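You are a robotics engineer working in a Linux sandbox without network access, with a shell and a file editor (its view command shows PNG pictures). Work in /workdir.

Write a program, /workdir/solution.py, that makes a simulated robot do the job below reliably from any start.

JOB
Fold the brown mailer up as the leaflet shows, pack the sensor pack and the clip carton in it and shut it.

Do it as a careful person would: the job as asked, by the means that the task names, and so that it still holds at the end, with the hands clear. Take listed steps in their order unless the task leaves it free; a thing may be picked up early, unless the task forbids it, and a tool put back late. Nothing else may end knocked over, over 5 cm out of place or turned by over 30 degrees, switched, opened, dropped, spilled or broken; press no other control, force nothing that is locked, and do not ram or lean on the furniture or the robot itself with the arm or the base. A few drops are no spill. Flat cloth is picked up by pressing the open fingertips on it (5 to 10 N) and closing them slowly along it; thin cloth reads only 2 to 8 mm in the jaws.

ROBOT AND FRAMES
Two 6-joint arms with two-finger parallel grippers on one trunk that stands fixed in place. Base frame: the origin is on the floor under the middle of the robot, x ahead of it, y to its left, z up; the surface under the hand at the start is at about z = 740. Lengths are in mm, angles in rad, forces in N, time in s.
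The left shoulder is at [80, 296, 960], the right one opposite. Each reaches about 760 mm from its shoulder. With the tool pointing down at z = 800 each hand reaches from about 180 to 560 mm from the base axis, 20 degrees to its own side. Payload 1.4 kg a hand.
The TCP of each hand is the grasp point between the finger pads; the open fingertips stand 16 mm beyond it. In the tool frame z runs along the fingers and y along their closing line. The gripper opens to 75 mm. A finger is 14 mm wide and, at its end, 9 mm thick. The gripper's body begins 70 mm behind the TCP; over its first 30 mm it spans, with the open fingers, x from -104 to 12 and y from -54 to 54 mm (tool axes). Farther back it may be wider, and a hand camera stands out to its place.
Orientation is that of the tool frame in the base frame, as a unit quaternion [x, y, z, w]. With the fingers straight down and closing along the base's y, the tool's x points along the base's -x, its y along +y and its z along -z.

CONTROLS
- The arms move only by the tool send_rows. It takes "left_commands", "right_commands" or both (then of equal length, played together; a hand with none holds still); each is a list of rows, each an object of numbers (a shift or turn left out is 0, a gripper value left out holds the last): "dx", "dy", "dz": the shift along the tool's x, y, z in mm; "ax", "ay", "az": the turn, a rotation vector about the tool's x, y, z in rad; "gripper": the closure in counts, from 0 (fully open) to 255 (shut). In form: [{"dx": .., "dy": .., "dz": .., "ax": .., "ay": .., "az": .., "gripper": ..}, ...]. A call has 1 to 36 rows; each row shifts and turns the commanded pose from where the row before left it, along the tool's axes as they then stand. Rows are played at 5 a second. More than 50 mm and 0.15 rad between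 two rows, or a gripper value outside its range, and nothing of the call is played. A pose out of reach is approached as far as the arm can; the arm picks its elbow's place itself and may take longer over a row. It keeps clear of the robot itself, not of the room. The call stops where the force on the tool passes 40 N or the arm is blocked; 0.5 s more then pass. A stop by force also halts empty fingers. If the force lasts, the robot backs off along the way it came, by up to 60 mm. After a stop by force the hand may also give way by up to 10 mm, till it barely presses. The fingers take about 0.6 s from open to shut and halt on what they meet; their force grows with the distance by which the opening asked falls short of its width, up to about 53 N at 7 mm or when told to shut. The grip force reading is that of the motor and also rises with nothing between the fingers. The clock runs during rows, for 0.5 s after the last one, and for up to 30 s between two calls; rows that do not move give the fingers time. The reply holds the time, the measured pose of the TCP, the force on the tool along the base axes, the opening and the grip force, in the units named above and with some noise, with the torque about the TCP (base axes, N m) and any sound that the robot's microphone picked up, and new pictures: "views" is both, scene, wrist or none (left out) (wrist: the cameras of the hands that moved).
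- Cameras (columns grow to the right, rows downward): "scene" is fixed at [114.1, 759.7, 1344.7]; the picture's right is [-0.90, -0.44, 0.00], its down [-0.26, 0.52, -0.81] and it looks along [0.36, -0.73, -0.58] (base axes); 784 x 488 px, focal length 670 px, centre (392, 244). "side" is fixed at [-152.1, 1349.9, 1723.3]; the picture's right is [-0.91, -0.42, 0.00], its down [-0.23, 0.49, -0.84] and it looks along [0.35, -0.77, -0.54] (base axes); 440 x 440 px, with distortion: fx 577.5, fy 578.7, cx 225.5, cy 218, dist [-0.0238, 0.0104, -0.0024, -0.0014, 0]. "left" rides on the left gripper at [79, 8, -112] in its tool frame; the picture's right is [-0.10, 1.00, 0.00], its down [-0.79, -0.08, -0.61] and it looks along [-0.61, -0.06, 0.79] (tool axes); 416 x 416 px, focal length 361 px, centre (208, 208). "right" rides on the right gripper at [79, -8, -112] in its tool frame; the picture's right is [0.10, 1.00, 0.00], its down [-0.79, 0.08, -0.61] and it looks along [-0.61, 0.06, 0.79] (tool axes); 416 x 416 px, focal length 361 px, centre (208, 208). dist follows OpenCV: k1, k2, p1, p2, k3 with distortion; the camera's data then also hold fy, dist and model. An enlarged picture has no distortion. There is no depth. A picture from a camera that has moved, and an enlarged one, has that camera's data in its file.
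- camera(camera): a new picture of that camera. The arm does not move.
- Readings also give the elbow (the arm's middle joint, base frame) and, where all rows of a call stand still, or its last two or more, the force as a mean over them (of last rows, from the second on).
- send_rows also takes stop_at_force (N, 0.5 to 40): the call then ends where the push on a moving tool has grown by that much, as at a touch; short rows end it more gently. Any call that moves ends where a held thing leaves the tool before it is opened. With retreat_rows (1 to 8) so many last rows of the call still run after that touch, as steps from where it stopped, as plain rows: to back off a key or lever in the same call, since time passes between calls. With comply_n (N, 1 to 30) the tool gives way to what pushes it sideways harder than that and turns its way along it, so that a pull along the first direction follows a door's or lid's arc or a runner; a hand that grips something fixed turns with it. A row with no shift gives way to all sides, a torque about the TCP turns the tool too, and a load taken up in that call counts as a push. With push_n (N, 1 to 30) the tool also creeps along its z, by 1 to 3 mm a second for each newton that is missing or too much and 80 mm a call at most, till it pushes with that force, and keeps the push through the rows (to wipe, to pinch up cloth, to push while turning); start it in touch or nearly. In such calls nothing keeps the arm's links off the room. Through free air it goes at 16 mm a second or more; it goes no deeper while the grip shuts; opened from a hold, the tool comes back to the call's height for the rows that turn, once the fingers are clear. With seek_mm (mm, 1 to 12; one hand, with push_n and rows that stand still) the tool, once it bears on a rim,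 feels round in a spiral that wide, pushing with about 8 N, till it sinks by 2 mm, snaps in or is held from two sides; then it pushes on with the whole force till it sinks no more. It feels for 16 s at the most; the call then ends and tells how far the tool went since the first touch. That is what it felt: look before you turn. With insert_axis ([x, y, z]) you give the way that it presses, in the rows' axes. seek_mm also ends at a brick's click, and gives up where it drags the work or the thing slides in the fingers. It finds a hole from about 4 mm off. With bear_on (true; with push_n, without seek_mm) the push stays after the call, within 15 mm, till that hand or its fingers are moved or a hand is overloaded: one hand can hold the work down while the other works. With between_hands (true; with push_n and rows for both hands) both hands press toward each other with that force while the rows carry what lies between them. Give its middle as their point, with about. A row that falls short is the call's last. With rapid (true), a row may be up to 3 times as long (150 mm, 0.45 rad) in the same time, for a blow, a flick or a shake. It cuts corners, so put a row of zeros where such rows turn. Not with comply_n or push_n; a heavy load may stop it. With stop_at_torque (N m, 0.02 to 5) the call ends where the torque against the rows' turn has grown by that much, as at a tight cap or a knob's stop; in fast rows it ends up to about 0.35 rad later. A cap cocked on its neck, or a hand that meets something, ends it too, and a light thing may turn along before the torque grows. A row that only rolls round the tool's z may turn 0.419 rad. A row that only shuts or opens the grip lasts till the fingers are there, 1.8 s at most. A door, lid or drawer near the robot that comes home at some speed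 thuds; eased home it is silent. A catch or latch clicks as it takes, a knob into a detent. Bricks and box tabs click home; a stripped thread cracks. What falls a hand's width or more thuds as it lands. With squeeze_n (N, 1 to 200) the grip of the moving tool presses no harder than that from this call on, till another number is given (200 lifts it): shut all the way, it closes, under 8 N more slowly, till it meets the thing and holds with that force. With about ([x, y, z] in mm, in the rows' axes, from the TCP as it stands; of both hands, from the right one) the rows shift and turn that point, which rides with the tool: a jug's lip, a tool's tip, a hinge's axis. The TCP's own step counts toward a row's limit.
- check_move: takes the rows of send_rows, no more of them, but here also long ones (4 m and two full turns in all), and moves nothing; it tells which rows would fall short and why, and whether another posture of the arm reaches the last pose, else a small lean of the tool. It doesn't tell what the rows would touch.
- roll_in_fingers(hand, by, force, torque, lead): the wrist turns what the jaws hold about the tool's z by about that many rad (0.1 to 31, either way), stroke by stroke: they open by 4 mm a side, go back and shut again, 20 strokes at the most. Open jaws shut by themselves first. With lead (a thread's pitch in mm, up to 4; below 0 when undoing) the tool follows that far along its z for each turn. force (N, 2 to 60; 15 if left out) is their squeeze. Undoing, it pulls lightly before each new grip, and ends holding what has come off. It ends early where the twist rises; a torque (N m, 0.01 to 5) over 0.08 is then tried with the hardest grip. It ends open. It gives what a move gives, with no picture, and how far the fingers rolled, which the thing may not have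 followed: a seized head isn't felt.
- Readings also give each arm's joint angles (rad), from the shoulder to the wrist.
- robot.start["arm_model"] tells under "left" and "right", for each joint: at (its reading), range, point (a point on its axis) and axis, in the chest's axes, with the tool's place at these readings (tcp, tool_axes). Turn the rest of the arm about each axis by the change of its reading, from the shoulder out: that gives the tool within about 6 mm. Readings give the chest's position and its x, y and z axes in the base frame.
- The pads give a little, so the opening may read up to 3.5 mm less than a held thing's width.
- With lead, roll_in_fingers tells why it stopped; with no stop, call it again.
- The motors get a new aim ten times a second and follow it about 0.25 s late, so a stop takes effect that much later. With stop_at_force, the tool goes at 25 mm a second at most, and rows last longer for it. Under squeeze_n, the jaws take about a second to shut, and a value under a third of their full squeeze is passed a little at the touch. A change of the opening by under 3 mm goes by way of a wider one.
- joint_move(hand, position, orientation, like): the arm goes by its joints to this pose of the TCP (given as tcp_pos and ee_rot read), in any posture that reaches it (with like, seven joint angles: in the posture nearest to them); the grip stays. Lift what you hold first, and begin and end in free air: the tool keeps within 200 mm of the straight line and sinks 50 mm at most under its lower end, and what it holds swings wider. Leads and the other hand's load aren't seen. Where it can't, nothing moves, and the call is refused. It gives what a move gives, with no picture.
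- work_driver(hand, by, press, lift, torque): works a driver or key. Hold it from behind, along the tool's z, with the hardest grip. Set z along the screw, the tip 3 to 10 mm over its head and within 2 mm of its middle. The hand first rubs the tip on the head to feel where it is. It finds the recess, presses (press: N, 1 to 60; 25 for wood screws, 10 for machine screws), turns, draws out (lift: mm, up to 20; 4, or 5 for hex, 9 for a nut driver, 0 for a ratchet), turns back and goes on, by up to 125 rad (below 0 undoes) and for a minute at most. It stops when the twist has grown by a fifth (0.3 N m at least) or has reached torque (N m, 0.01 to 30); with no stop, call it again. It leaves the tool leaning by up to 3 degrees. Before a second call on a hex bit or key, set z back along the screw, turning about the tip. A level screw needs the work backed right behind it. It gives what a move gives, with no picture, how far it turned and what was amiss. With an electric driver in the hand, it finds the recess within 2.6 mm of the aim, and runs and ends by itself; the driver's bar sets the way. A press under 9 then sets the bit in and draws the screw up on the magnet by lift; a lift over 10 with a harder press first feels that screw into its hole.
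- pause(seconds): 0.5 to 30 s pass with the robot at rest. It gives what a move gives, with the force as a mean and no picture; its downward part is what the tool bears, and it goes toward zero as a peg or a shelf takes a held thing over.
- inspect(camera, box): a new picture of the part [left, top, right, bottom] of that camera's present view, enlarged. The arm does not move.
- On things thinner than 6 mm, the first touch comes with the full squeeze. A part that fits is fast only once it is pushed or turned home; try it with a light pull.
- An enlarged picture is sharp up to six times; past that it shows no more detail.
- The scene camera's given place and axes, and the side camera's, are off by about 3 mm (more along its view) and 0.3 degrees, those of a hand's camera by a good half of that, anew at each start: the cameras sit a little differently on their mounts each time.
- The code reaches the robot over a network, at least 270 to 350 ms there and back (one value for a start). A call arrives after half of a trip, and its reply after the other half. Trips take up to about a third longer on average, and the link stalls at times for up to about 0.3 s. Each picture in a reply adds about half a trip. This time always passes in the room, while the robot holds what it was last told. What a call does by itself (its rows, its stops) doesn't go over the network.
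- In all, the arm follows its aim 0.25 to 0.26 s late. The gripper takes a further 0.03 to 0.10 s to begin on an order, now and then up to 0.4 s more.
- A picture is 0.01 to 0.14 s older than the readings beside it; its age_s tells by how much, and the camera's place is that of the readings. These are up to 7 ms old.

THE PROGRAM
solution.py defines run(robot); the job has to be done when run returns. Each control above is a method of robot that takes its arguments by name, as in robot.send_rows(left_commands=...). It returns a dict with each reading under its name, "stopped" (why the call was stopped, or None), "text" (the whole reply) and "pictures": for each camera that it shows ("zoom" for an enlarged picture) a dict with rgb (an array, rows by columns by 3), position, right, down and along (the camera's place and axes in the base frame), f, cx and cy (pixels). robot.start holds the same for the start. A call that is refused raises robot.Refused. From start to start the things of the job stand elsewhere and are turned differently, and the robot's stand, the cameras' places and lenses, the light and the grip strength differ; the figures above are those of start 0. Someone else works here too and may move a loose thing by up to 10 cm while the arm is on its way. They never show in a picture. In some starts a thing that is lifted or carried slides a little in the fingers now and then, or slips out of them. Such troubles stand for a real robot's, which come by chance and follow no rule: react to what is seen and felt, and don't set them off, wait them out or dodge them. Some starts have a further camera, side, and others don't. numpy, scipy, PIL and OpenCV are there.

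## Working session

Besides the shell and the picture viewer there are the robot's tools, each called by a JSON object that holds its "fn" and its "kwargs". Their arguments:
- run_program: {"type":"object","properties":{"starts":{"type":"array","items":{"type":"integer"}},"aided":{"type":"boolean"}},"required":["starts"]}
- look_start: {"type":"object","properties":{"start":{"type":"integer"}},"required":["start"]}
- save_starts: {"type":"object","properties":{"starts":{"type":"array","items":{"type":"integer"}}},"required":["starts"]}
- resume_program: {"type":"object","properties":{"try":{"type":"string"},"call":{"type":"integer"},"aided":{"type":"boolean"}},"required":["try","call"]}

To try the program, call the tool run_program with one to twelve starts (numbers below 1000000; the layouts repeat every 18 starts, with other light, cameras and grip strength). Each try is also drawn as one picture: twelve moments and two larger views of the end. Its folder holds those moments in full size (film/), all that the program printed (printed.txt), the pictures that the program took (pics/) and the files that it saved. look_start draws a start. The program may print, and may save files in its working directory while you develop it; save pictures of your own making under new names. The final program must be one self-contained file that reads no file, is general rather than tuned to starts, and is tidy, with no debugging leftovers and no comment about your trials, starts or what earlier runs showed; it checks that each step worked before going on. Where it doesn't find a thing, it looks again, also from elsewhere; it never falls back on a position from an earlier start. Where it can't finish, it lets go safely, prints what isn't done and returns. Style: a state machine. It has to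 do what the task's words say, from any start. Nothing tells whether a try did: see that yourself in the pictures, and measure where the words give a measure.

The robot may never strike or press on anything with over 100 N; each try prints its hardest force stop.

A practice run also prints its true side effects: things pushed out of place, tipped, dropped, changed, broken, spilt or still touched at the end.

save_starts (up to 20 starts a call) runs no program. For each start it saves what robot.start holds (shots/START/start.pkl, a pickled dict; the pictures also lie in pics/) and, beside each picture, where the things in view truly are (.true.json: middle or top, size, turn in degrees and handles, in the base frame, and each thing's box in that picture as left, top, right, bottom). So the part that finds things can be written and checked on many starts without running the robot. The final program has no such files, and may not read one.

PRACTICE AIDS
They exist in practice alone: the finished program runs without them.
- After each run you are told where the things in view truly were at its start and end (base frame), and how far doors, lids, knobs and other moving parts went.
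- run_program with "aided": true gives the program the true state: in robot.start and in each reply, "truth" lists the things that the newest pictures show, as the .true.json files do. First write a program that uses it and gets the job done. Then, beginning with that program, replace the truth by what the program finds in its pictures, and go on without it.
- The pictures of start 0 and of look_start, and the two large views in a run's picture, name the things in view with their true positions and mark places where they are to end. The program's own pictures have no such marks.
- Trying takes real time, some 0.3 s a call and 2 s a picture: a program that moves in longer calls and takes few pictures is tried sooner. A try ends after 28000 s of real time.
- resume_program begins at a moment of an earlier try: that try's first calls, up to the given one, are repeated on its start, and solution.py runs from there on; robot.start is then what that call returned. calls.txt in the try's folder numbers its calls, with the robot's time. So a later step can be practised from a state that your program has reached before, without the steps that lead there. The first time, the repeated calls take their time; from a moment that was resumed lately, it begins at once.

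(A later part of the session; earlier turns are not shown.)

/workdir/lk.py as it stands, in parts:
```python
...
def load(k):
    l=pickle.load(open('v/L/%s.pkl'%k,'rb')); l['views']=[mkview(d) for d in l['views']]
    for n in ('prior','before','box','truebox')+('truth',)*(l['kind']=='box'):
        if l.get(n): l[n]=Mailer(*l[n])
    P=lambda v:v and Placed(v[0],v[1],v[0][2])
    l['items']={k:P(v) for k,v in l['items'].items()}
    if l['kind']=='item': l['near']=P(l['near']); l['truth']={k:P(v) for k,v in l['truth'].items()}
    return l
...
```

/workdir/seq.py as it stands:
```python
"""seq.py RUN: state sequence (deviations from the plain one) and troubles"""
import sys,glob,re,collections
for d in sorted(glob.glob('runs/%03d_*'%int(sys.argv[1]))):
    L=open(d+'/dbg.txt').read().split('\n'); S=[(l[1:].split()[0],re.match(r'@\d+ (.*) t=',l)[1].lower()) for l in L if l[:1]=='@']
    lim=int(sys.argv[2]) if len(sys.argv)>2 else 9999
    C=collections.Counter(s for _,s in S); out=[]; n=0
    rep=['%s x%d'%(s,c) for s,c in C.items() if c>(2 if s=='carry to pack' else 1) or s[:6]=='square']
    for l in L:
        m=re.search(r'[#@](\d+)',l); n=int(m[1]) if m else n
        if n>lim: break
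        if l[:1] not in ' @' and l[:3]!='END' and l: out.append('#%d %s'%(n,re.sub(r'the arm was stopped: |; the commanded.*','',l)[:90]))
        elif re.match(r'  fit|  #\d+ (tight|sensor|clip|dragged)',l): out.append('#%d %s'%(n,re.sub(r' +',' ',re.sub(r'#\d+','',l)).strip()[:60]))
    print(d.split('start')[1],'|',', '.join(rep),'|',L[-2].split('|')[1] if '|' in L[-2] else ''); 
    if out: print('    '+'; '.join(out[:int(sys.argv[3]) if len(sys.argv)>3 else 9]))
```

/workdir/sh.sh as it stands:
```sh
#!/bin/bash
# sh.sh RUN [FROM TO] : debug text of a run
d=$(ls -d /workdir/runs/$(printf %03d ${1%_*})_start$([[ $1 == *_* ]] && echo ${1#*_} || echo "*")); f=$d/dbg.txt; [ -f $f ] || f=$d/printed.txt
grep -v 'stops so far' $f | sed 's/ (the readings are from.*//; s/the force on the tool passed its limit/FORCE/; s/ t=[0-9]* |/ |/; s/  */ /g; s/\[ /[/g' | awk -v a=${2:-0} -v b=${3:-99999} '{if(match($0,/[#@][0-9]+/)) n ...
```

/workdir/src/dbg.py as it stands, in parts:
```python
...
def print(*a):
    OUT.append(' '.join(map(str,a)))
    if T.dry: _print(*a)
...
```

```bash
cd /workdir && python3 seq.py 65 | cut -c1-260; W=170 ./sh.sh 65_51 | tail -62
```

```text
43 | square walls r x1 |  392,-10,-92 f=87 b=84 lid=98 tuck=81 wR=89 wL=89
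    #479 fit q0.87 err [ 0.7 -1.2] 0.3 feR-5; #514 fit q0.88 err [ 0.8 -1.3] 0.2 feR-5 feL+5 beL+5 iL+6
45 | square walls r x1 |  393,-5,-89 f=88 b=85 lid=98 tuck=81 wR=89 wL=89
    #416 fit q0.86 err [-1. 0.3] -0.2 feR-5; #447 fit q0.86 err [-1.1 -0.5] -0.2 feR+5 beR+5; #482 fit q0.87 err [-0.7 0.4] -0.2 feR-5 beR+5 feL+8 beL+5 iL+6
48 | fold ears r x2, square walls r x1 |  393,-4,-89 f=88 b=91 lid=91 tuck=88 wR=89 wL=89
    #328 fold ears R: stopped in row 4 (left hand): the force on the tool passed its limit at 40 N ; #475 fit q0.84 err [-0.9 -1.7] -0.0 feR+13; #541 fit q0.85 err [ 0.2 -1.4] -0.1 feR-5
49 | pry front wall x2, square walls r x1, pack sensor pack x2 |  393,-3,-93 f=88 b=84 lid=98 tuck=81 wR=89 wL=89
    #213 fit q0.66 err [-0.1 -0.5] -0.1; #244 fit q0.58 err [-1.3 1. ] 0.2; #273 fit q0.61 err [-1.4 0.5] 0.4; #305 fit q0.61 err [-1.4 -0.6] 0.3; #528 fit q0.89 err [-0.1 -1.4] -0.1 feR-5; #563 fit q0.88 err [ 0.4 -1.5] 0.4 feR-5 feL+5 beL+5; #592 pack sensor
50 | square walls r x1 |  389,-7,-93 f=88 b=84 lid=98 tuck=81 wR=89 wL=89
    #514 fit q0.90 err [-0.5 -1.1] 0.3 feL+6 beL+6
51 | pry front wall x4, square walls r x1, roll side r x5 |  420,-5,-92 f=86 b=83 lid=-46 feR=92 beR=93 oR=15 tR=58 iR=56 feL=99 beL=89
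    #135 dragged [198.4 48.7 2.3] err[-9.3 7.9 2.3] F[-2.3 3.6 2.5] g; #521 roll side R: stopped in row 1 (left hand): the force on the tool passed its limit at 40 N ; #521 fit q0.86 err [-1.1 -0.8] 0.2 feR+8; #573 fit q0.71 err [-1.1 -1.4] 0.3 oR+63 iR+69; #6
52 | raise front wall x2, square walls r x1 |  390,5,-90 f=87 b=91 lid=91 tuck=89 wR=89 wL=89
    #472 fit q0.88 err [ 0.9 -0.5] -0.6 iR+7; #503 fit q0.87 err [ 0.9 -0.5] -0.6 iR+7; #538 fit q0.89 err [ 1. -1.2] -0.5 feR-5 iR+7 iL+6
53 | square walls r x1 |  385,4,-91 f=88 b=91 lid=91 tuck=89 wR=89 wL=89
    #448 fit q0.86 err [ 0.9 -0.5] 0.1 feR-5; #479 fit q0.86 err [ 1.1 -0.5] 0.1 feR-5; #514 fit q0.87 err [ 1. -1.2] 0.2 feR-5 feL-5 beL+7 iL-14; #570 clip carton 0.79 err [-5.5 -0.4 0.5] -1
54 | square walls r x1, fold wings x2, fold tuck x2 |  389,2,-90 f=87 b=91 lid=91 tuck=89 wR=89 wL=89
    #466 fit q0.82 err [-0.7 0.1] 0.5 beR+9 iR-26; #532 fit q0.84 err [-0.2 -0.6] -0.1 feR-5 iL+6; #691 fit q0.82 err [-1.3 -0.5] 0.5 tuck-5
55 | pry front wall x3, square walls r x1 |  390,6,-91 f=87 b=91 lid=91 tuck=88 wR=89 wL=89
    #134 dragged [158.3 -48.2 0.4] err[0.8 1.1 0.4] F[-2.4 -4.1 1.6] ; #495 fit q0.91 err [ 0.3 -0.2] -0.4 iR+7; #561 fit q0.91 err [ 0.2 -0.1] 0.4 feR+5 beR+5 iL+6
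@256 CARRY TO FOLD | 308,184,-125 f=56 feL=4
 #256 carry left [-40, 180, 0] 11.8 
 #261 pinched [-36.8 -52. 34. ] err[0.6 -1.6 3. ] F[-0.3 -3.5 3. ] g2 | 307,188,-125 f=91 feL=4
@278 FOLD BACK WALL | 397,131,-180 f=62 feL=4
 #283 pinched [-0.1 -53.4 33.6] err[-0.8 3.4 2.6] F[-1. -1.6 0.4] g2 | 397,128,-180 f=88 feL=4 z742.0 t1
 #287 95 [-0.7 10. 138.7] err[-1.6 6.4 1.2] F[-0.8 -1.4 6.2] g2 | 398,70,-180 f=-2 b=96 feL=4 z794.0 t96
 #292 148 [-1.4 59.8 89.8] err[-0.6 4.1 4.9] F[-0.7 0.7 5.6] g2 | 397,30,-180 f=-35 b=143 lid=7 beR=-2 oR=-3 feL=4 oL=-3 z775.0 t150
@312 LEAN LID BACK | 393,129,-179 f=55 b=69 feL=3
 #319 tuck [-1.2 114.9 168. ] err[-1.2 -0.6 1.5] F[0.5 -0.6 0. ] g1 | 393,129,-179 f=55 b=71 feL=3
 #321 down [0.4 31.1 146.3] err[-0.5 -0.8 9.4] F[-0.2 2.8 7. ] g1 | 393,128,-178 f=55 b=151 lid=-76 tuck=-2 feL=3 beL=-30
@342 FOLD FRONT WALL | 393,128,-179 f=55 b=83 lid=-42 beR=-18 feL=3 beL=-18
 #353 front [-32.6 -30. 16.3] err[1.7 -8.6 -4.6] F[0.4 -1.7 6.3] g0 | 393,127,-179 f=144 b=82 lid=-42 feR=-6 beR=-18 feL=-6 beL=-18
@369 CARRY TO PACK | 386,97,170 f=86 b=80 lid=-42 beR=-18 beL=-18
 #369 carry right [0, 180, 30] 11.4 
 #374 pinched [-0.1 -53. 31.4] err[0.8 2.2 0.4] F[-0.8 -4.8 -0.6] g2 | 385,96,171 f=89 b=79 lid=-42 beR=-18 beL=-18 z741.0 t1
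@391 FOLD EARS R | 421,3,-90 f=86 b=78 lid=-42 beR=-17 beL=-18
 #398 ear [52.8 45.9 18.1] err[-1.8 5.3 2. ] F[0.7 1. 0.2] g0 | 421,3,-90 f=69 b=77 lid=-42 beR=160 beL=-18
 #404 ear [55. -50.5 13.8] err[0.5 -5.7 -2.3] F[1.1 2.7 -2.1] g0 | 422,3,-90 f=68 b=77 lid=-42 feR=166 beR=96 beL=-18
@424 FOLD EARS L | 422,3,-90 f=69 b=77 lid=-46 feR=100 beR=96 beL=-18
 #431 ear [-51.9 47.6 19.1] err[3. 6.5 3. ] F[-0.9 -1.6 0.6] g0 | 422,3,-90 f=69 b=71 lid=-46 feR=100 beR=96 beL=159
 #437 ear [-54.9 -49.9 15. ] err[0.4 -6.5 -1. ] F[-0.6 1.8 0.2] g0 | 422,3,-90 f=76 b=71 lid=-46 feR=100 beR=96 feL=166 beL=95
@457 SQUARE WALLS R | 422,3,-90 f=76 b=71 lid=-45 feR=100 beR=96 feL=100 beL=95
 #459 back [80.8 8.7 44.6] err[1.6 -3.7 -2.1] F[0. 2. 2.4] g0 | 422,3,-90 f=76 b=92 lid=-47 feR=100 beR=90 feL=100 beL=95
 #463 front [74.6 -15. 47.4] err[-2.3 1.6 0.8] F[0.5 -1.5 3.2] g0 | 422,3,-90 f=92 b=83 lid=-46 feR=103 beR=90 feL=100 beL=95
@478 PRY SIDE R | 422,3,-90 f=86 b=83 lid=-46 feR=99 beR=90 feL=100 beL=95
 #485 edge -0.9 [203.2 -6.5 0.5] err[-1.4 -3.9 -0.1] F[5. -2.5 2. ] g0 | 422,3,-90 f=86 b=83 lid=-46 feR=99 beR=90 feL=100 beL=95
 #487 pried [176.3 -6.3 51. ] err[1.5 -3.8 0.8] F[2.4 -1.2 0.5] g0 | 422,3,-90 f=86 b=83 lid=-46 feR=99 beR=90 tR=39 iR=18 feL=100 beL=95
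@505 ROLL SIDE R | 422,3,-90 f=86 b=83 lid=-46 feR=99 beR=90 tR=16 iR=4 feL=100 beL=95
 #512 up [39.1 -7.5 52.1] err[3. -0.9 -4. ] F[0.9 -1. 1.4] g56 | 422,3,-90 f=86 b=83 lid=-46 feR=99 beR=94 oR=91 tR=83 iR=17 feL=100 beL=95
 #514 ear holder 30 
 #516 back [-82.4 11. 43.1] err[-2. -2.3 -3.5] F[0.8 3. 2.1] g0 | 422,3,-90 f=86 b=91 lid=-46 feR=99 beR=95 oR=90 tR=86 iR=15 feL=100 beL=93
 #520 over [76.5 -6.9 22.3] err[-1.1 0.6 0.3] F[-3.6 2.5 0.1] g22 | 421,3,-91 f=87 b=91 lid=-46 feR=90 beR=91 oR=89 tR=99 iR=60 feL=100 beL=94 wL=-2
 >>#521 stopped in row 1 (left hand): FORCE at 40 N
roll side R: the arm was stopped: stopped in row 1 (left hand): FORCE at 40 N
 fit q0.86 err [-1.1 -0.8] 0.2 feR+8
@546 ROLL SIDE R | 423,-8,-88 f=87 b=83 lid=-46 feR=89 beR=88 oR=52 tR=57 iR=56 feL=99 beL=95
 #552 up [26.7 -5.2 90. ] err[-12.4 0.4 48.1] F[3.4 -2.3 17.1] g48 | 423,-8,-88 f=88 b=87 lid=-46 feR=136 beR=140 oR=68 tR=57 iR=56 feL=99 beL=95
 #554 ear holder 30 
 #556 back [-81.8 13.1 45.2] err[-1.1 0.9 -1.4] F[0.7 2.1 3.4] g0 | 424,-8,-88 f=89 b=91 lid=-46 feR=144 beR=140 oR=70 tR=55 iR=58 feL=99 beL=93 wL=-2
 #560 over [54.1 -4.4 62.1] err[-22.8 5.1 40.1] F[-1.7 -1.1 14.3] g20 | 424,-8,-88 f=90 b=92 lid=-46 feR=148 beR=96 oR=71 tR=54 iR=59 feL=99 beL=93 wL=-2
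 #561 squeezed [63.3 -3.7 60.7] err[-13.7 5.8 38.7] F[-0.6 -0.8 13. ] g0 | 424,-8,-88 f=92 b=92 lid=-46 feR=154 beR=96 oR=73 tR=56 iR=56 feL=99 beL=93 wL=-2
 #567 squeezed [63.2 -2.9 64.7] err[-0.1 0.8 4. ] F[-0. -0.1 1.6] g0 | 424,-8,-88 f=87 b=92 lid=-46 feR=100 beR=95 oR=54 tR=53 iR=64 feL=99 beL=93 wL=-2
 #573 squeezed [65.5 -4.5 64.9] err[2.4 -1.6 0.2] F[-0.4 1. -0.7] g0 | 424,-8,-88 f=87 b=92 lid=-46 feR=100 beR=96 oR=50 tR=57 iR=60 feL=99 beL=93 wL=-2
 fit q0.71 err [-1.1 -1.4] 0.3 oR+63 iR+69
@599 ROLL SIDE R | 424,-8,-88 f=87 b=83 lid=-46 feR=100 beR=96 oR=29 tR=55 iR=56 feL=99 beL=93
 #601 ear holder 30 
 #603 back [-83.6 8.1 42.7] err[-1.4 -4.3 -4. ] F[-0.1 1.7 3.3] g0 | 424,-8,-88 f=87 b=92 lid=-46 feR=100 beR=96 oR=29 tR=55 iR=56 feL=99 beL=90 wL=-2
 #604 over [73.5 -14.6 22.4] err[-3.5 -5.7 0.4] F[-0.6 -1.3 1.1] g20 | 424,-8,-88 f=87 b=92 lid=-46 feR=100 beR=96 oR=4 tR=79 feL=99 beL=90 wL=-2
 #605 squeezed [81.4 -12.8 22.2] err[2.2 -8.5 0.2] F[1. -0.2 0.7] g1 | 422,-6,-90 f=90 b=90 lid=-46 beR=94 oR=13 tR=80 feL=99 beL=90 z742.0 t0
 #611 squeezed [81.6 -12. 22.6] err[-0.8 0.8 0.4] F[-0.6 0.2 -0.6] g1 | 422,-5,-90 f=86 b=91 lid=-46 feR=93 beR=94 oR=12 tR=82 iR=84 feL=99 beL=89
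 #617 squeezed [81.3 -10.3 22.4] err[-0.5 -0.8 -0.1] F[0.1 0.2 0.2] g1 | 421,-5,-91 f=86 b=92 lid=-46 feR=93 beR=94 oR=13 tR=82 iR=84 feL=99 beL=90
 fit q0.82 err [-0.2 -1.4] 0.2 iR-5
@643 ROLL SIDE R | 421,-5,-91 f=86 b=83 lid=-46 feR=94 beR=95 oR=18 tR=58 iR=57 feL=99 beL=90
 #649 up [43.7 -10.8 38.1] err[4.2 -4.5 -5.2] F[-0.2 -0.5 0.4] g52 | 421,-5,-91 f=85 b=82 lid=-46 feR=100 beR=96 oR=10 tR=94 iR=84 feL=99 beL=90
 #651 ear holder 30 
 #653 back [-84.7 8.5 42. ] err[-1.1 -3.8 -4.7] F[-0.5 2.8 3.6] g0 | 421,-5,-91 f=85 b=92 lid=-46 feR=100 beR=96 oR=12 tR=93 iR=84 feL=99 beL=89 wL=-3
 #657 over [76.6 -11. 24.1] err[-1.3 -1.9 2.1] F[-2.3 1.7 -0.9] g20 | 421,-5,-91 f=85 b=92 lid=-46 feR=100 beR=96 oR=15 tR=82 iR=84 feL=99 beL=89 wL=-3
 #658 squeezed [82.4 -10. 23.3] err[3.4 -4.3 1.3] F[0.1 0.1 1.6] g1 | 419,-4,-92 f=87 b=92 lid=-46 beR=94 oR=11 tR=82 iR=84 feL=99 beL=88 wL=-2
 #664 squeezed [83. -11.2 24.2] err[0.6 -0.2 0.9] F[-0.2 0.9 -0.5] g1 | 420,-4,-92 f=86 b=92 lid=-46 beR=94 oR=12 tR=82 iR=83 feL=99 beL=88 wL=-3
 #670 squeezed [82.6 -11.3 26.4] err[0.7 -1. 2.2] F[-1.4 0.4 0.3] g1 | 419,-5,-92 f=86 b=92 lid=-46 beR=93 oR=12 tR=80 iR=82 feL=99 beL=88 wL=-3
@696 ROLL SIDE R | 420,-5,-92 f=86 b=83 lid=-46 feR=92 beR=93 oR=15 tR=58 iR=56 feL=99 beL=89
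END #696 t=1846 cpu=57 real=2607..3861 | 420,-5,-92 f=86 b=83 lid=-46 feR=92 beR=93 oR=15 tR=58 iR=56 feL=99 beL=89
```

```bash
cd /workdir && cat tr.py | head -30; python3 tr.py 65_51 518 526 left,right "right outer wall" "right wall top" "right inner wall" "back wall" | cut -c1-250; python3 - <<'E'
import pickle
for run,ns in (('065_start51',(521,)),('065_start48',(328,))):
    for e in pickle.load(open('runs/%s/log.pkl'%run,'rb')):
        e=pickle.loads(e)
        if e['n'] in ns: print(e['text'][:700])
E
W=170 ./sh.sh 65_48 320 345
```

```text
"""tr.py RUN_START A B [hand] [thing]: per-call trace"""
import pickle,sys,numpy as np
r,s=sys.argv[1].split('_'); a,b=map(int,sys.argv[2:4]); hs=sys.argv[4].split(',') if len(sys.argv)>4 else ['left','right']; th=sys.argv[5:] 
for e in pickle.load(open('runs/%03d_start%s/log.pkl'%(int(r),s),'rb')):
    e=pickle.loads(e)
    if a<=e['n']<=b and 'left_tcp_pos' in e:
        f=lambda v:','.join('%.0f'%x for x in v); T=e['things']; m=T.get('brown mailer')
        print(e['n'],' '.join('%s %s g%.0f F%s'%(h[0],f(e[h+'_tcp_pos']),e[h+'_finger_gap'],f(e[h+'_ft_force'])) for h in hs),'| box %s y%.0f t%s'%(f(m[1]),m[2],m[3]) if m else '',*['| %s'%(T[t][0] if T[t][0] is not None else '%s y%.0f t%s'%(f(T[t][1]),T[t][2],T[t][3])) for t in th])
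518 l 430,83,799 g0 F2,-0,4 r 413,-56,790 g42 F-4,-2,1 | box 426,4,741 y-90 t0 | 90.5 | 100.3 | 27.8 | 91.3
519 l 430,83,799 g0 F2,-1,3 r 413,-63,779 g32 F2,2,1 | box 426,4,741 y-90 t0 | 90.5 | 102.4 | 45.3 | 91.3
520 l 430,83,799 g0 F2,-1,2 r 412,-66,780 g22 F3,4,0 | box 425,4,741 y-91 t0 | 89.3 | 98.8 | 59.5 | 91.3
521 l 430,83,800 g0 F1,0,0 r 412,-71,780 g6 F0,0,-1 | box 426,5,741 y-91 t0 | 90.2 | 71.6 | 108.6 | 91.2
522 l 430,84,800 g0 F1,0,0 r 412,-72,780 g75 F1,1,-0 | box 426,5,741 y-91 t0 | 87.1 | 69.4 | 70.8 | 90.5
523 l 430,84,800 g0 F0,0,-1 r 412,-90,784 g75 F0,2,0 | box 427,-4,741 y-89 t0 | 87.3 | 68.2 | 74.7 | 90.5
524 l 430,84,800 g0 F0,-0,0 r 412,-90,794 g75 F-1,1,-1 | box 428,-6,741 y-88 t0 | 85.9 | 64.6 | 68.3 | 90.5
525 l 430,84,800 g0 F-0,-1,0 r 410,-92,860 g75 F1,0,-1 | box 427,-7,741 y-88 t0 | 51.9 | 57.1 | 55.8 | 83.0
526 l 430,84,800 g14 F0,-0,0 r 410,-92,860 g75 F0,0,0 | box 427,-7,741 y-88 t0 | 51.8 | 57.1 | 55.8 | 83.4
time_s: 1471.4
left_tcp_pos: [429.5, 83.1, 800.5]
left_ee_rot: [0.024, 0.997, -0.069, 0.019]
left_ft_force: [0.8, 0.4, 0.0]
left_mean force: [2.02, 0.29, 5.31]
left_moment: [-0.02, -0.02, -0.01]
left_finger_gap: 0.0
left_grip_force: 0.0
left_joint angles: [0.449, 0.822, 0.0, 1.393, 0.834, 1.459, 0.405]
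left_elbow: [251.9, 208.7, 1141.5]
right_tcp_pos: [411.7, -71.4, 779.7]
right_ee_rot: [0.005, 0.994, 0.005, 0.112]
right_ft_force: [0.3, 0.4, -1.0]
right_mean force: [-1.04, -1.33, 1.34]
right_moment: [0.11, -0.01, -0.01]
right_finger_gap: 5.5
right_grip_force: 50.3
right_joint angles: [0.565, 0.724, 0.0, 1.644, 0.578, 1.681, 0.562]
right_elbow: [225.5, -197.4, 1158.7]
right joints allow a tur
time_s: 921.7
left_tcp_pos: [411.0, 54.0, 756.8]
left_ee_rot: [0.68, 0.704, -0.176, 0.1]
left_ft_force: [-0.6, 0.2, -0.8]
left_moment: [-0.02, 0.04, 0.02]
left_finger_gap: 68.9
left_grip_force: 0.0
left_joint angles: [0.543, 0.82, 0.0, 1.581, 0.618, 1.18, -0.97]
left_elbow: [243.5, 192.2, 1137.7]
right_tcp_pos: [337.8, -160.7, 770.2]
right_ee_rot: [0.66, -0.629, -0.295, -0.285]
right_ft_force: [-0.6, 0.0, 0.4]
right_moment: [-0.04, -0.02, -0.01]
right_finger_gap: 0.0
right_grip_force: 38.7
right_joint angles: [0.155, 0.456, 0.0, 2.342, 0.215, 0.733, -1.407]
right_elbow: [193.0, -279.1, 1199.1]
right joints allow a turn about the tool's z of: [3.665, -0.524]
chest position: [-0.0, 0.1, 960.0]
 #323 ear [56.6 43. 20.5] err[-0.2 5.6 4.4] F[1. -1.4 -0.2] g0 | 422,2,-89 f=80 b=75 lid=-43 beR=150 beL=-20
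 >>#328 stopped in row 4 (left hand): FORCE at 40 N
fold ears R: the arm was stopped: stopped in row 4 (left hand): FORCE at 40 N
```

```bash
cd /workdir && for s in 43 45 49 50 48 52 53 55; do echo $s $(W=400 ./sh.sh 65_$s | grep -E '^@|END' | grep -E 'PRY SIDE|ROLL|PACK [SC]|WINGS|TUCK|LOWER|PRESS|END' | sed -E 's/^@[0-9]+ //; s/\|.* b=([0-9]+).*/\1/; s/END.*\.\.[0-9]+/END/' | tr '\n' ',' ); done; W=150 ./sh.sh 65_43 570 740; W=150 ./sh.sh 65_54 600 760
```

```text
43 PRY SIDE R 84,ROLL SIDE R 84,PRY SIDE L 91,ROLL SIDE L 91,PACK SENSOR PACK 91,PACK CLIP CARTON 91,FOLD WINGS 91,FOLD TUCK 91,LOWER LID 84,TUCK IN 84,PRESS LID 84,END 84,
45 PRY SIDE R 83,ROLL SIDE R 83,PRY SIDE L 91,ROLL SIDE L 91,PACK SENSOR PACK 91,PACK CLIP CARTON 91,FOLD WINGS 91,FOLD TUCK 91,LOWER LID 84,TUCK IN 84,PRESS LID 85,END 85,
49 PRY SIDE R 83,ROLL SIDE R 83,PRY SIDE L 91,ROLL SIDE L 91,PACK SENSOR PACK 91,PACK SENSOR PACK 91,PACK CLIP CARTON 91,FOLD WINGS 91,FOLD TUCK 91,LOWER LID 84,TUCK IN 84,PRESS LID 84,END 84,
50 PRY SIDE R 83,ROLL SIDE R 83,PRY SIDE L 91,ROLL SIDE L 91,PACK SENSOR PACK 91,PACK CLIP CARTON 91,FOLD WINGS 91,FOLD TUCK 91,LOWER LID 84,TUCK IN 84,PRESS LID 84,END 84,
48 PRY SIDE R 83,ROLL SIDE R 83,PRY SIDE L 91,ROLL SIDE L 91,PACK SENSOR PACK 91,PACK CLIP CARTON 91,FOLD WINGS 91,FOLD TUCK 91,LOWER LID 90,TUCK IN 91,PRESS LID 91,END 91,
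52 PRY SIDE R 82,ROLL SIDE R 82,PRY SIDE L 91,ROLL SIDE L 91,PACK SENSOR PACK 91,PACK CLIP CARTON 91,FOLD WINGS 91,FOLD TUCK 91,LOWER LID 91,TUCK IN 91,PRESS LID 91,END 91,
53 PRY SIDE R 83,ROLL SIDE R 83,PRY SIDE L 91,ROLL SIDE L 91,PACK SENSOR PACK 91,PACK CLIP CARTON 91,FOLD WINGS 91,FOLD TUCK 91,LOWER LID 91,TUCK IN 91,PRESS LID 91,END 91,
55 PRY SIDE R 84,ROLL SIDE R 84,PRY SIDE L 91,ROLL SIDE L 91,PACK SENSOR PACK 91,PACK CLIP CARTON 91,FOLD WINGS 91,FOLD TUCK 91,LOWER LID 91,TUCK IN 91,PRESS LID 91,END 91,
 #570 pick right 0 25 
 #575 held [400.8 -12.5 5. ] err[-1.3 -3.8 -2. ] F[-0.3 -0.6 1.2] g45 | 423,-7,-91 f=87 b=91 lid=-42
 #580 laid [2. -2. 26.1] err[2.2 -2.2 -1.9] F[-0.8 0.5 -1.8] g53 | 423,-7,-91 f=87 b=91 lid=-42
@599 FOLD WINGS | 423,-7,-91 f=87 b=91 lid=-42
 #606 pinched [-100.8 83.1 119.3] err[7.2 -7.4 -0.9] F[0.8 -1.9 -0.6] g1 | 423,-8,-90 f=87 b=91 lid=-47 wR=40 wL=38
 #608 bent [-108.5 4.5 106.5] err[-0.3 -0.9 -4.2] F[-0.9 1.4 0.7] g1 | 389,2,-92 f=87 b=91 lid=41 wR=-2 wL=2
 #611 over [60.7 42.5 135.2] err[0.2 1. -0.1] F[2.2 -1.6 -1.8] g1 | 392,-5,-88 f=87 b=91 lid=-17 wR=116 wL=26 z742.0 t1
 #614 over [102.8 52.5 134.4] err[1.9 3.4 2.4] F[0.7 -0.4 -0.2] g1 | 395,-8,-87 f=87 b=91 lid=-13 wR=30 wL=113 z745.0 t3
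@634 FOLD TUCK | 394,-4,-88 f=87 b=91 lid=-4 wR=54 wL=51
 #642 over 65 [26.1 83.7 156. ] err[-1.4 1.5 2.9] F[2.8 -1.8 4.4] g2 | 394,-4,-88 f=87 b=84 lid=-14 tuck=108 wR=46 wL=51
@663 LOWER LID | 393,-9,-92 f=87 b=84 tuck=60 wR=48 wL=51
 #668 lowered [-63.5 -18.1 81.2] err[6.6 2.5 4.8] F[-1.1 1.8 1.9] g42 | 392,-10,-92 f=87 b=84 lid=57 tuck=60 wR=115 wL=115
 #678 pressed [-27.1 -17.5 67.8] err[0.5 0.1 -4.4] F[-1.1 0.8 1.9] g0 | 392,-9,-92 f=87 b=84 lid=88 tuck=50 wR=89 wL=89
@694 TUCK IN | 392,-9,-92 f=87 b=84 lid=63 tuck=52 wR=88 wL=88
 #699 over [-0.2 -31. 95.7] err[-0.4 5.6 2.3] F[1. -1.5 1.6] g0 | 391,-9,-92 f=87 b=84 lid=56 tuck=110 wR=88 wL=88
 #700 in [-0.4 -39. 66.7] err[-0.6 3.6 2.9] F[0.8 -1.6 2.4] g0 | 391,-9,-92 f=87 b=84 lid=73 tuck=108 wR=88 wL=88
@716 PRESS LID | 392,-10,-92 f=87 b=84 lid=73 tuck=94 wR=88 wL=88
 #718 shut [1.7 -32.8 54.8] err[2. -3.3 -4.7] F[0.5 -0.5 4.2] g0 | 392,-10,-92 f=87 b=84 lid=98 tuck=81 wR=89 wL=89
END #734 t=2098 cpu=63 real=2568..3999 | 392,-10,-92 f=87 b=84 lid=98 tuck=81 wR=89 wL=89
@617 FOLD WINGS | 423,-7,-90 f=87 b=91 lid=-42
 #624 pinched [-107.3 80.9 123.2] err[5.1 -4.3 2.9] F[0.5 0.8 1.3] g1 | 424,-8,-92 f=87 b=91 lid=-44 wR=37 wL=39 z742.0 t1
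 #626 bent [-115. 5.8 109.5] err[-0.1 -2.5 -1.6] F[1. 1.6 -2. ] g1 | 391,-5,-90 f=87 b=91 lid=41 z742.0 t1
 #629 over [62.6 41.9 131.7] err[3.4 -1.9 -3.7] F[1.4 -0.6 -0.5] g1 | 394,-4,-91 f=87 b=91 lid=-17 wR=114 wL=29 z742.0 t1
 #632 over [102.3 55.5 128. ] err[1. -1.9 -4. ] F[-0.1 -0.3 -0.6] g1 | 395,-4,-91 f=87 b=91 lid=-16 wR=28 wL=115 z742.0 t0
@652 FOLD TUCK | 393,-3,-92 f=87 b=91 lid=-4 wR=50 wL=53
 #660 over 65 [24.9 85.7 153.6] err[-1. 2.5 0.5] F[2.1 0.7 3.4] g1 | 393,-3,-92 f=87 b=91 lid=-27 tuck=112 wR=43 wL=53
@681 FOLD WINGS | 392,-6,-95 f=87 b=91 lid=-5 tuck=54 wR=45 wL=53
 #686 pinched [-97.6 31.2 133.6] err[0.7 0.4 1.7] F[-1.5 -0.1 0.1] g1 | 392,-6,-95 f=87 b=91 lid=-4 tuck=54 wR=45 wL=51
 #688 over [62.2 45.5 138.8] err[-1. 1. 3.2] F[1.6 -0.9 1.4] g1 | 395,0,-91 f=87 b=91 lid=-15 tuck=17 wR=114 wL=29 z742.0 t0
 #691 over [103.5 56.8 133.9] err[-2.8 0.7 1.9] F[-1.5 -1.1 0.9] g1 | 396,0,-90 f=87 b=91 lid=-15 tuck=20 wR=28 wL=115
 fit q0.82 err [-1.3 -0.5] 0.5 tuck-5
@711 FOLD TUCK | 395,-1,-91 f=87 b=91 lid=-3 tuck=36 wR=51 wL=52
 #719 over 65 [23.4 83.8 151.2] err[-1.3 -0.4 -1.8] F[1.5 0.5 3.3] g1 | 395,-1,-91 f=87 b=91 lid=-30 tuck=115 wR=50 wL=52
@740 LOWER LID | 395,-1,-91 f=87 b=90 lid=-2 tuck=62 wR=50 wL=52
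 #745 lowered [-62.2 -26.3 71.6] err[7.5 1.6 3.7] F[-0.1 -1.1 0.3] g42 | 394,0,-90 f=87 b=90 lid=57 tuck=62 wR=115 wL=118
 #755 pressed [-26.1 -18.5 63.9] err[2.1 5.6 -0.1] F[0.8 2.4 3.1] g0 | 393,0,-90 f=87 b=91 lid=85 tuck=50 wR=89 wL=89
```

```bash
cd /workdir && export OMP_NUM_THREADS=1 OPENBLAS_NUM_THREADS=1 && cp -r src src_065 && python3 - <<'E'
import pickle,glob,collections,re
c=collections.Counter()
for f in glob.glob('runs/06[0-9]*/log.pkl'):
    for e in pickle.load(open(f,'rb')):
        e=pickle.loads(e) if isinstance(e,bytes) else e
        if e.get('stopped'): c[re.sub(r'\d+','N',str(e['stopped']))[:230]]+=1
for k,v in c.items(): print(v,k)
E
```

```text
1 stopped in row N (right hand): the held thing left the tool; the commanded pose is now the measured one
4 stopped in row N (right hand): the arm was blocked (hand on something outside); the commanded pose is now the measured one
13 stopped in row N (left hand): the force on the tool passed its limit at N N (the readings are from after the stop); the commanded pose is now the measured one
2 stopped in row N (left hand): the held thing left the tool; the commanded pose is now the measured one
3 stopped in row N (right hand): the force on the tool passed its limit at N N (the readings are from after the stop); the commanded pose is now the measured one
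1 stopped (left hand): the force on the tool passed its limit at N N (the readings are from after the stop); the commanded pose is now the measured one
```

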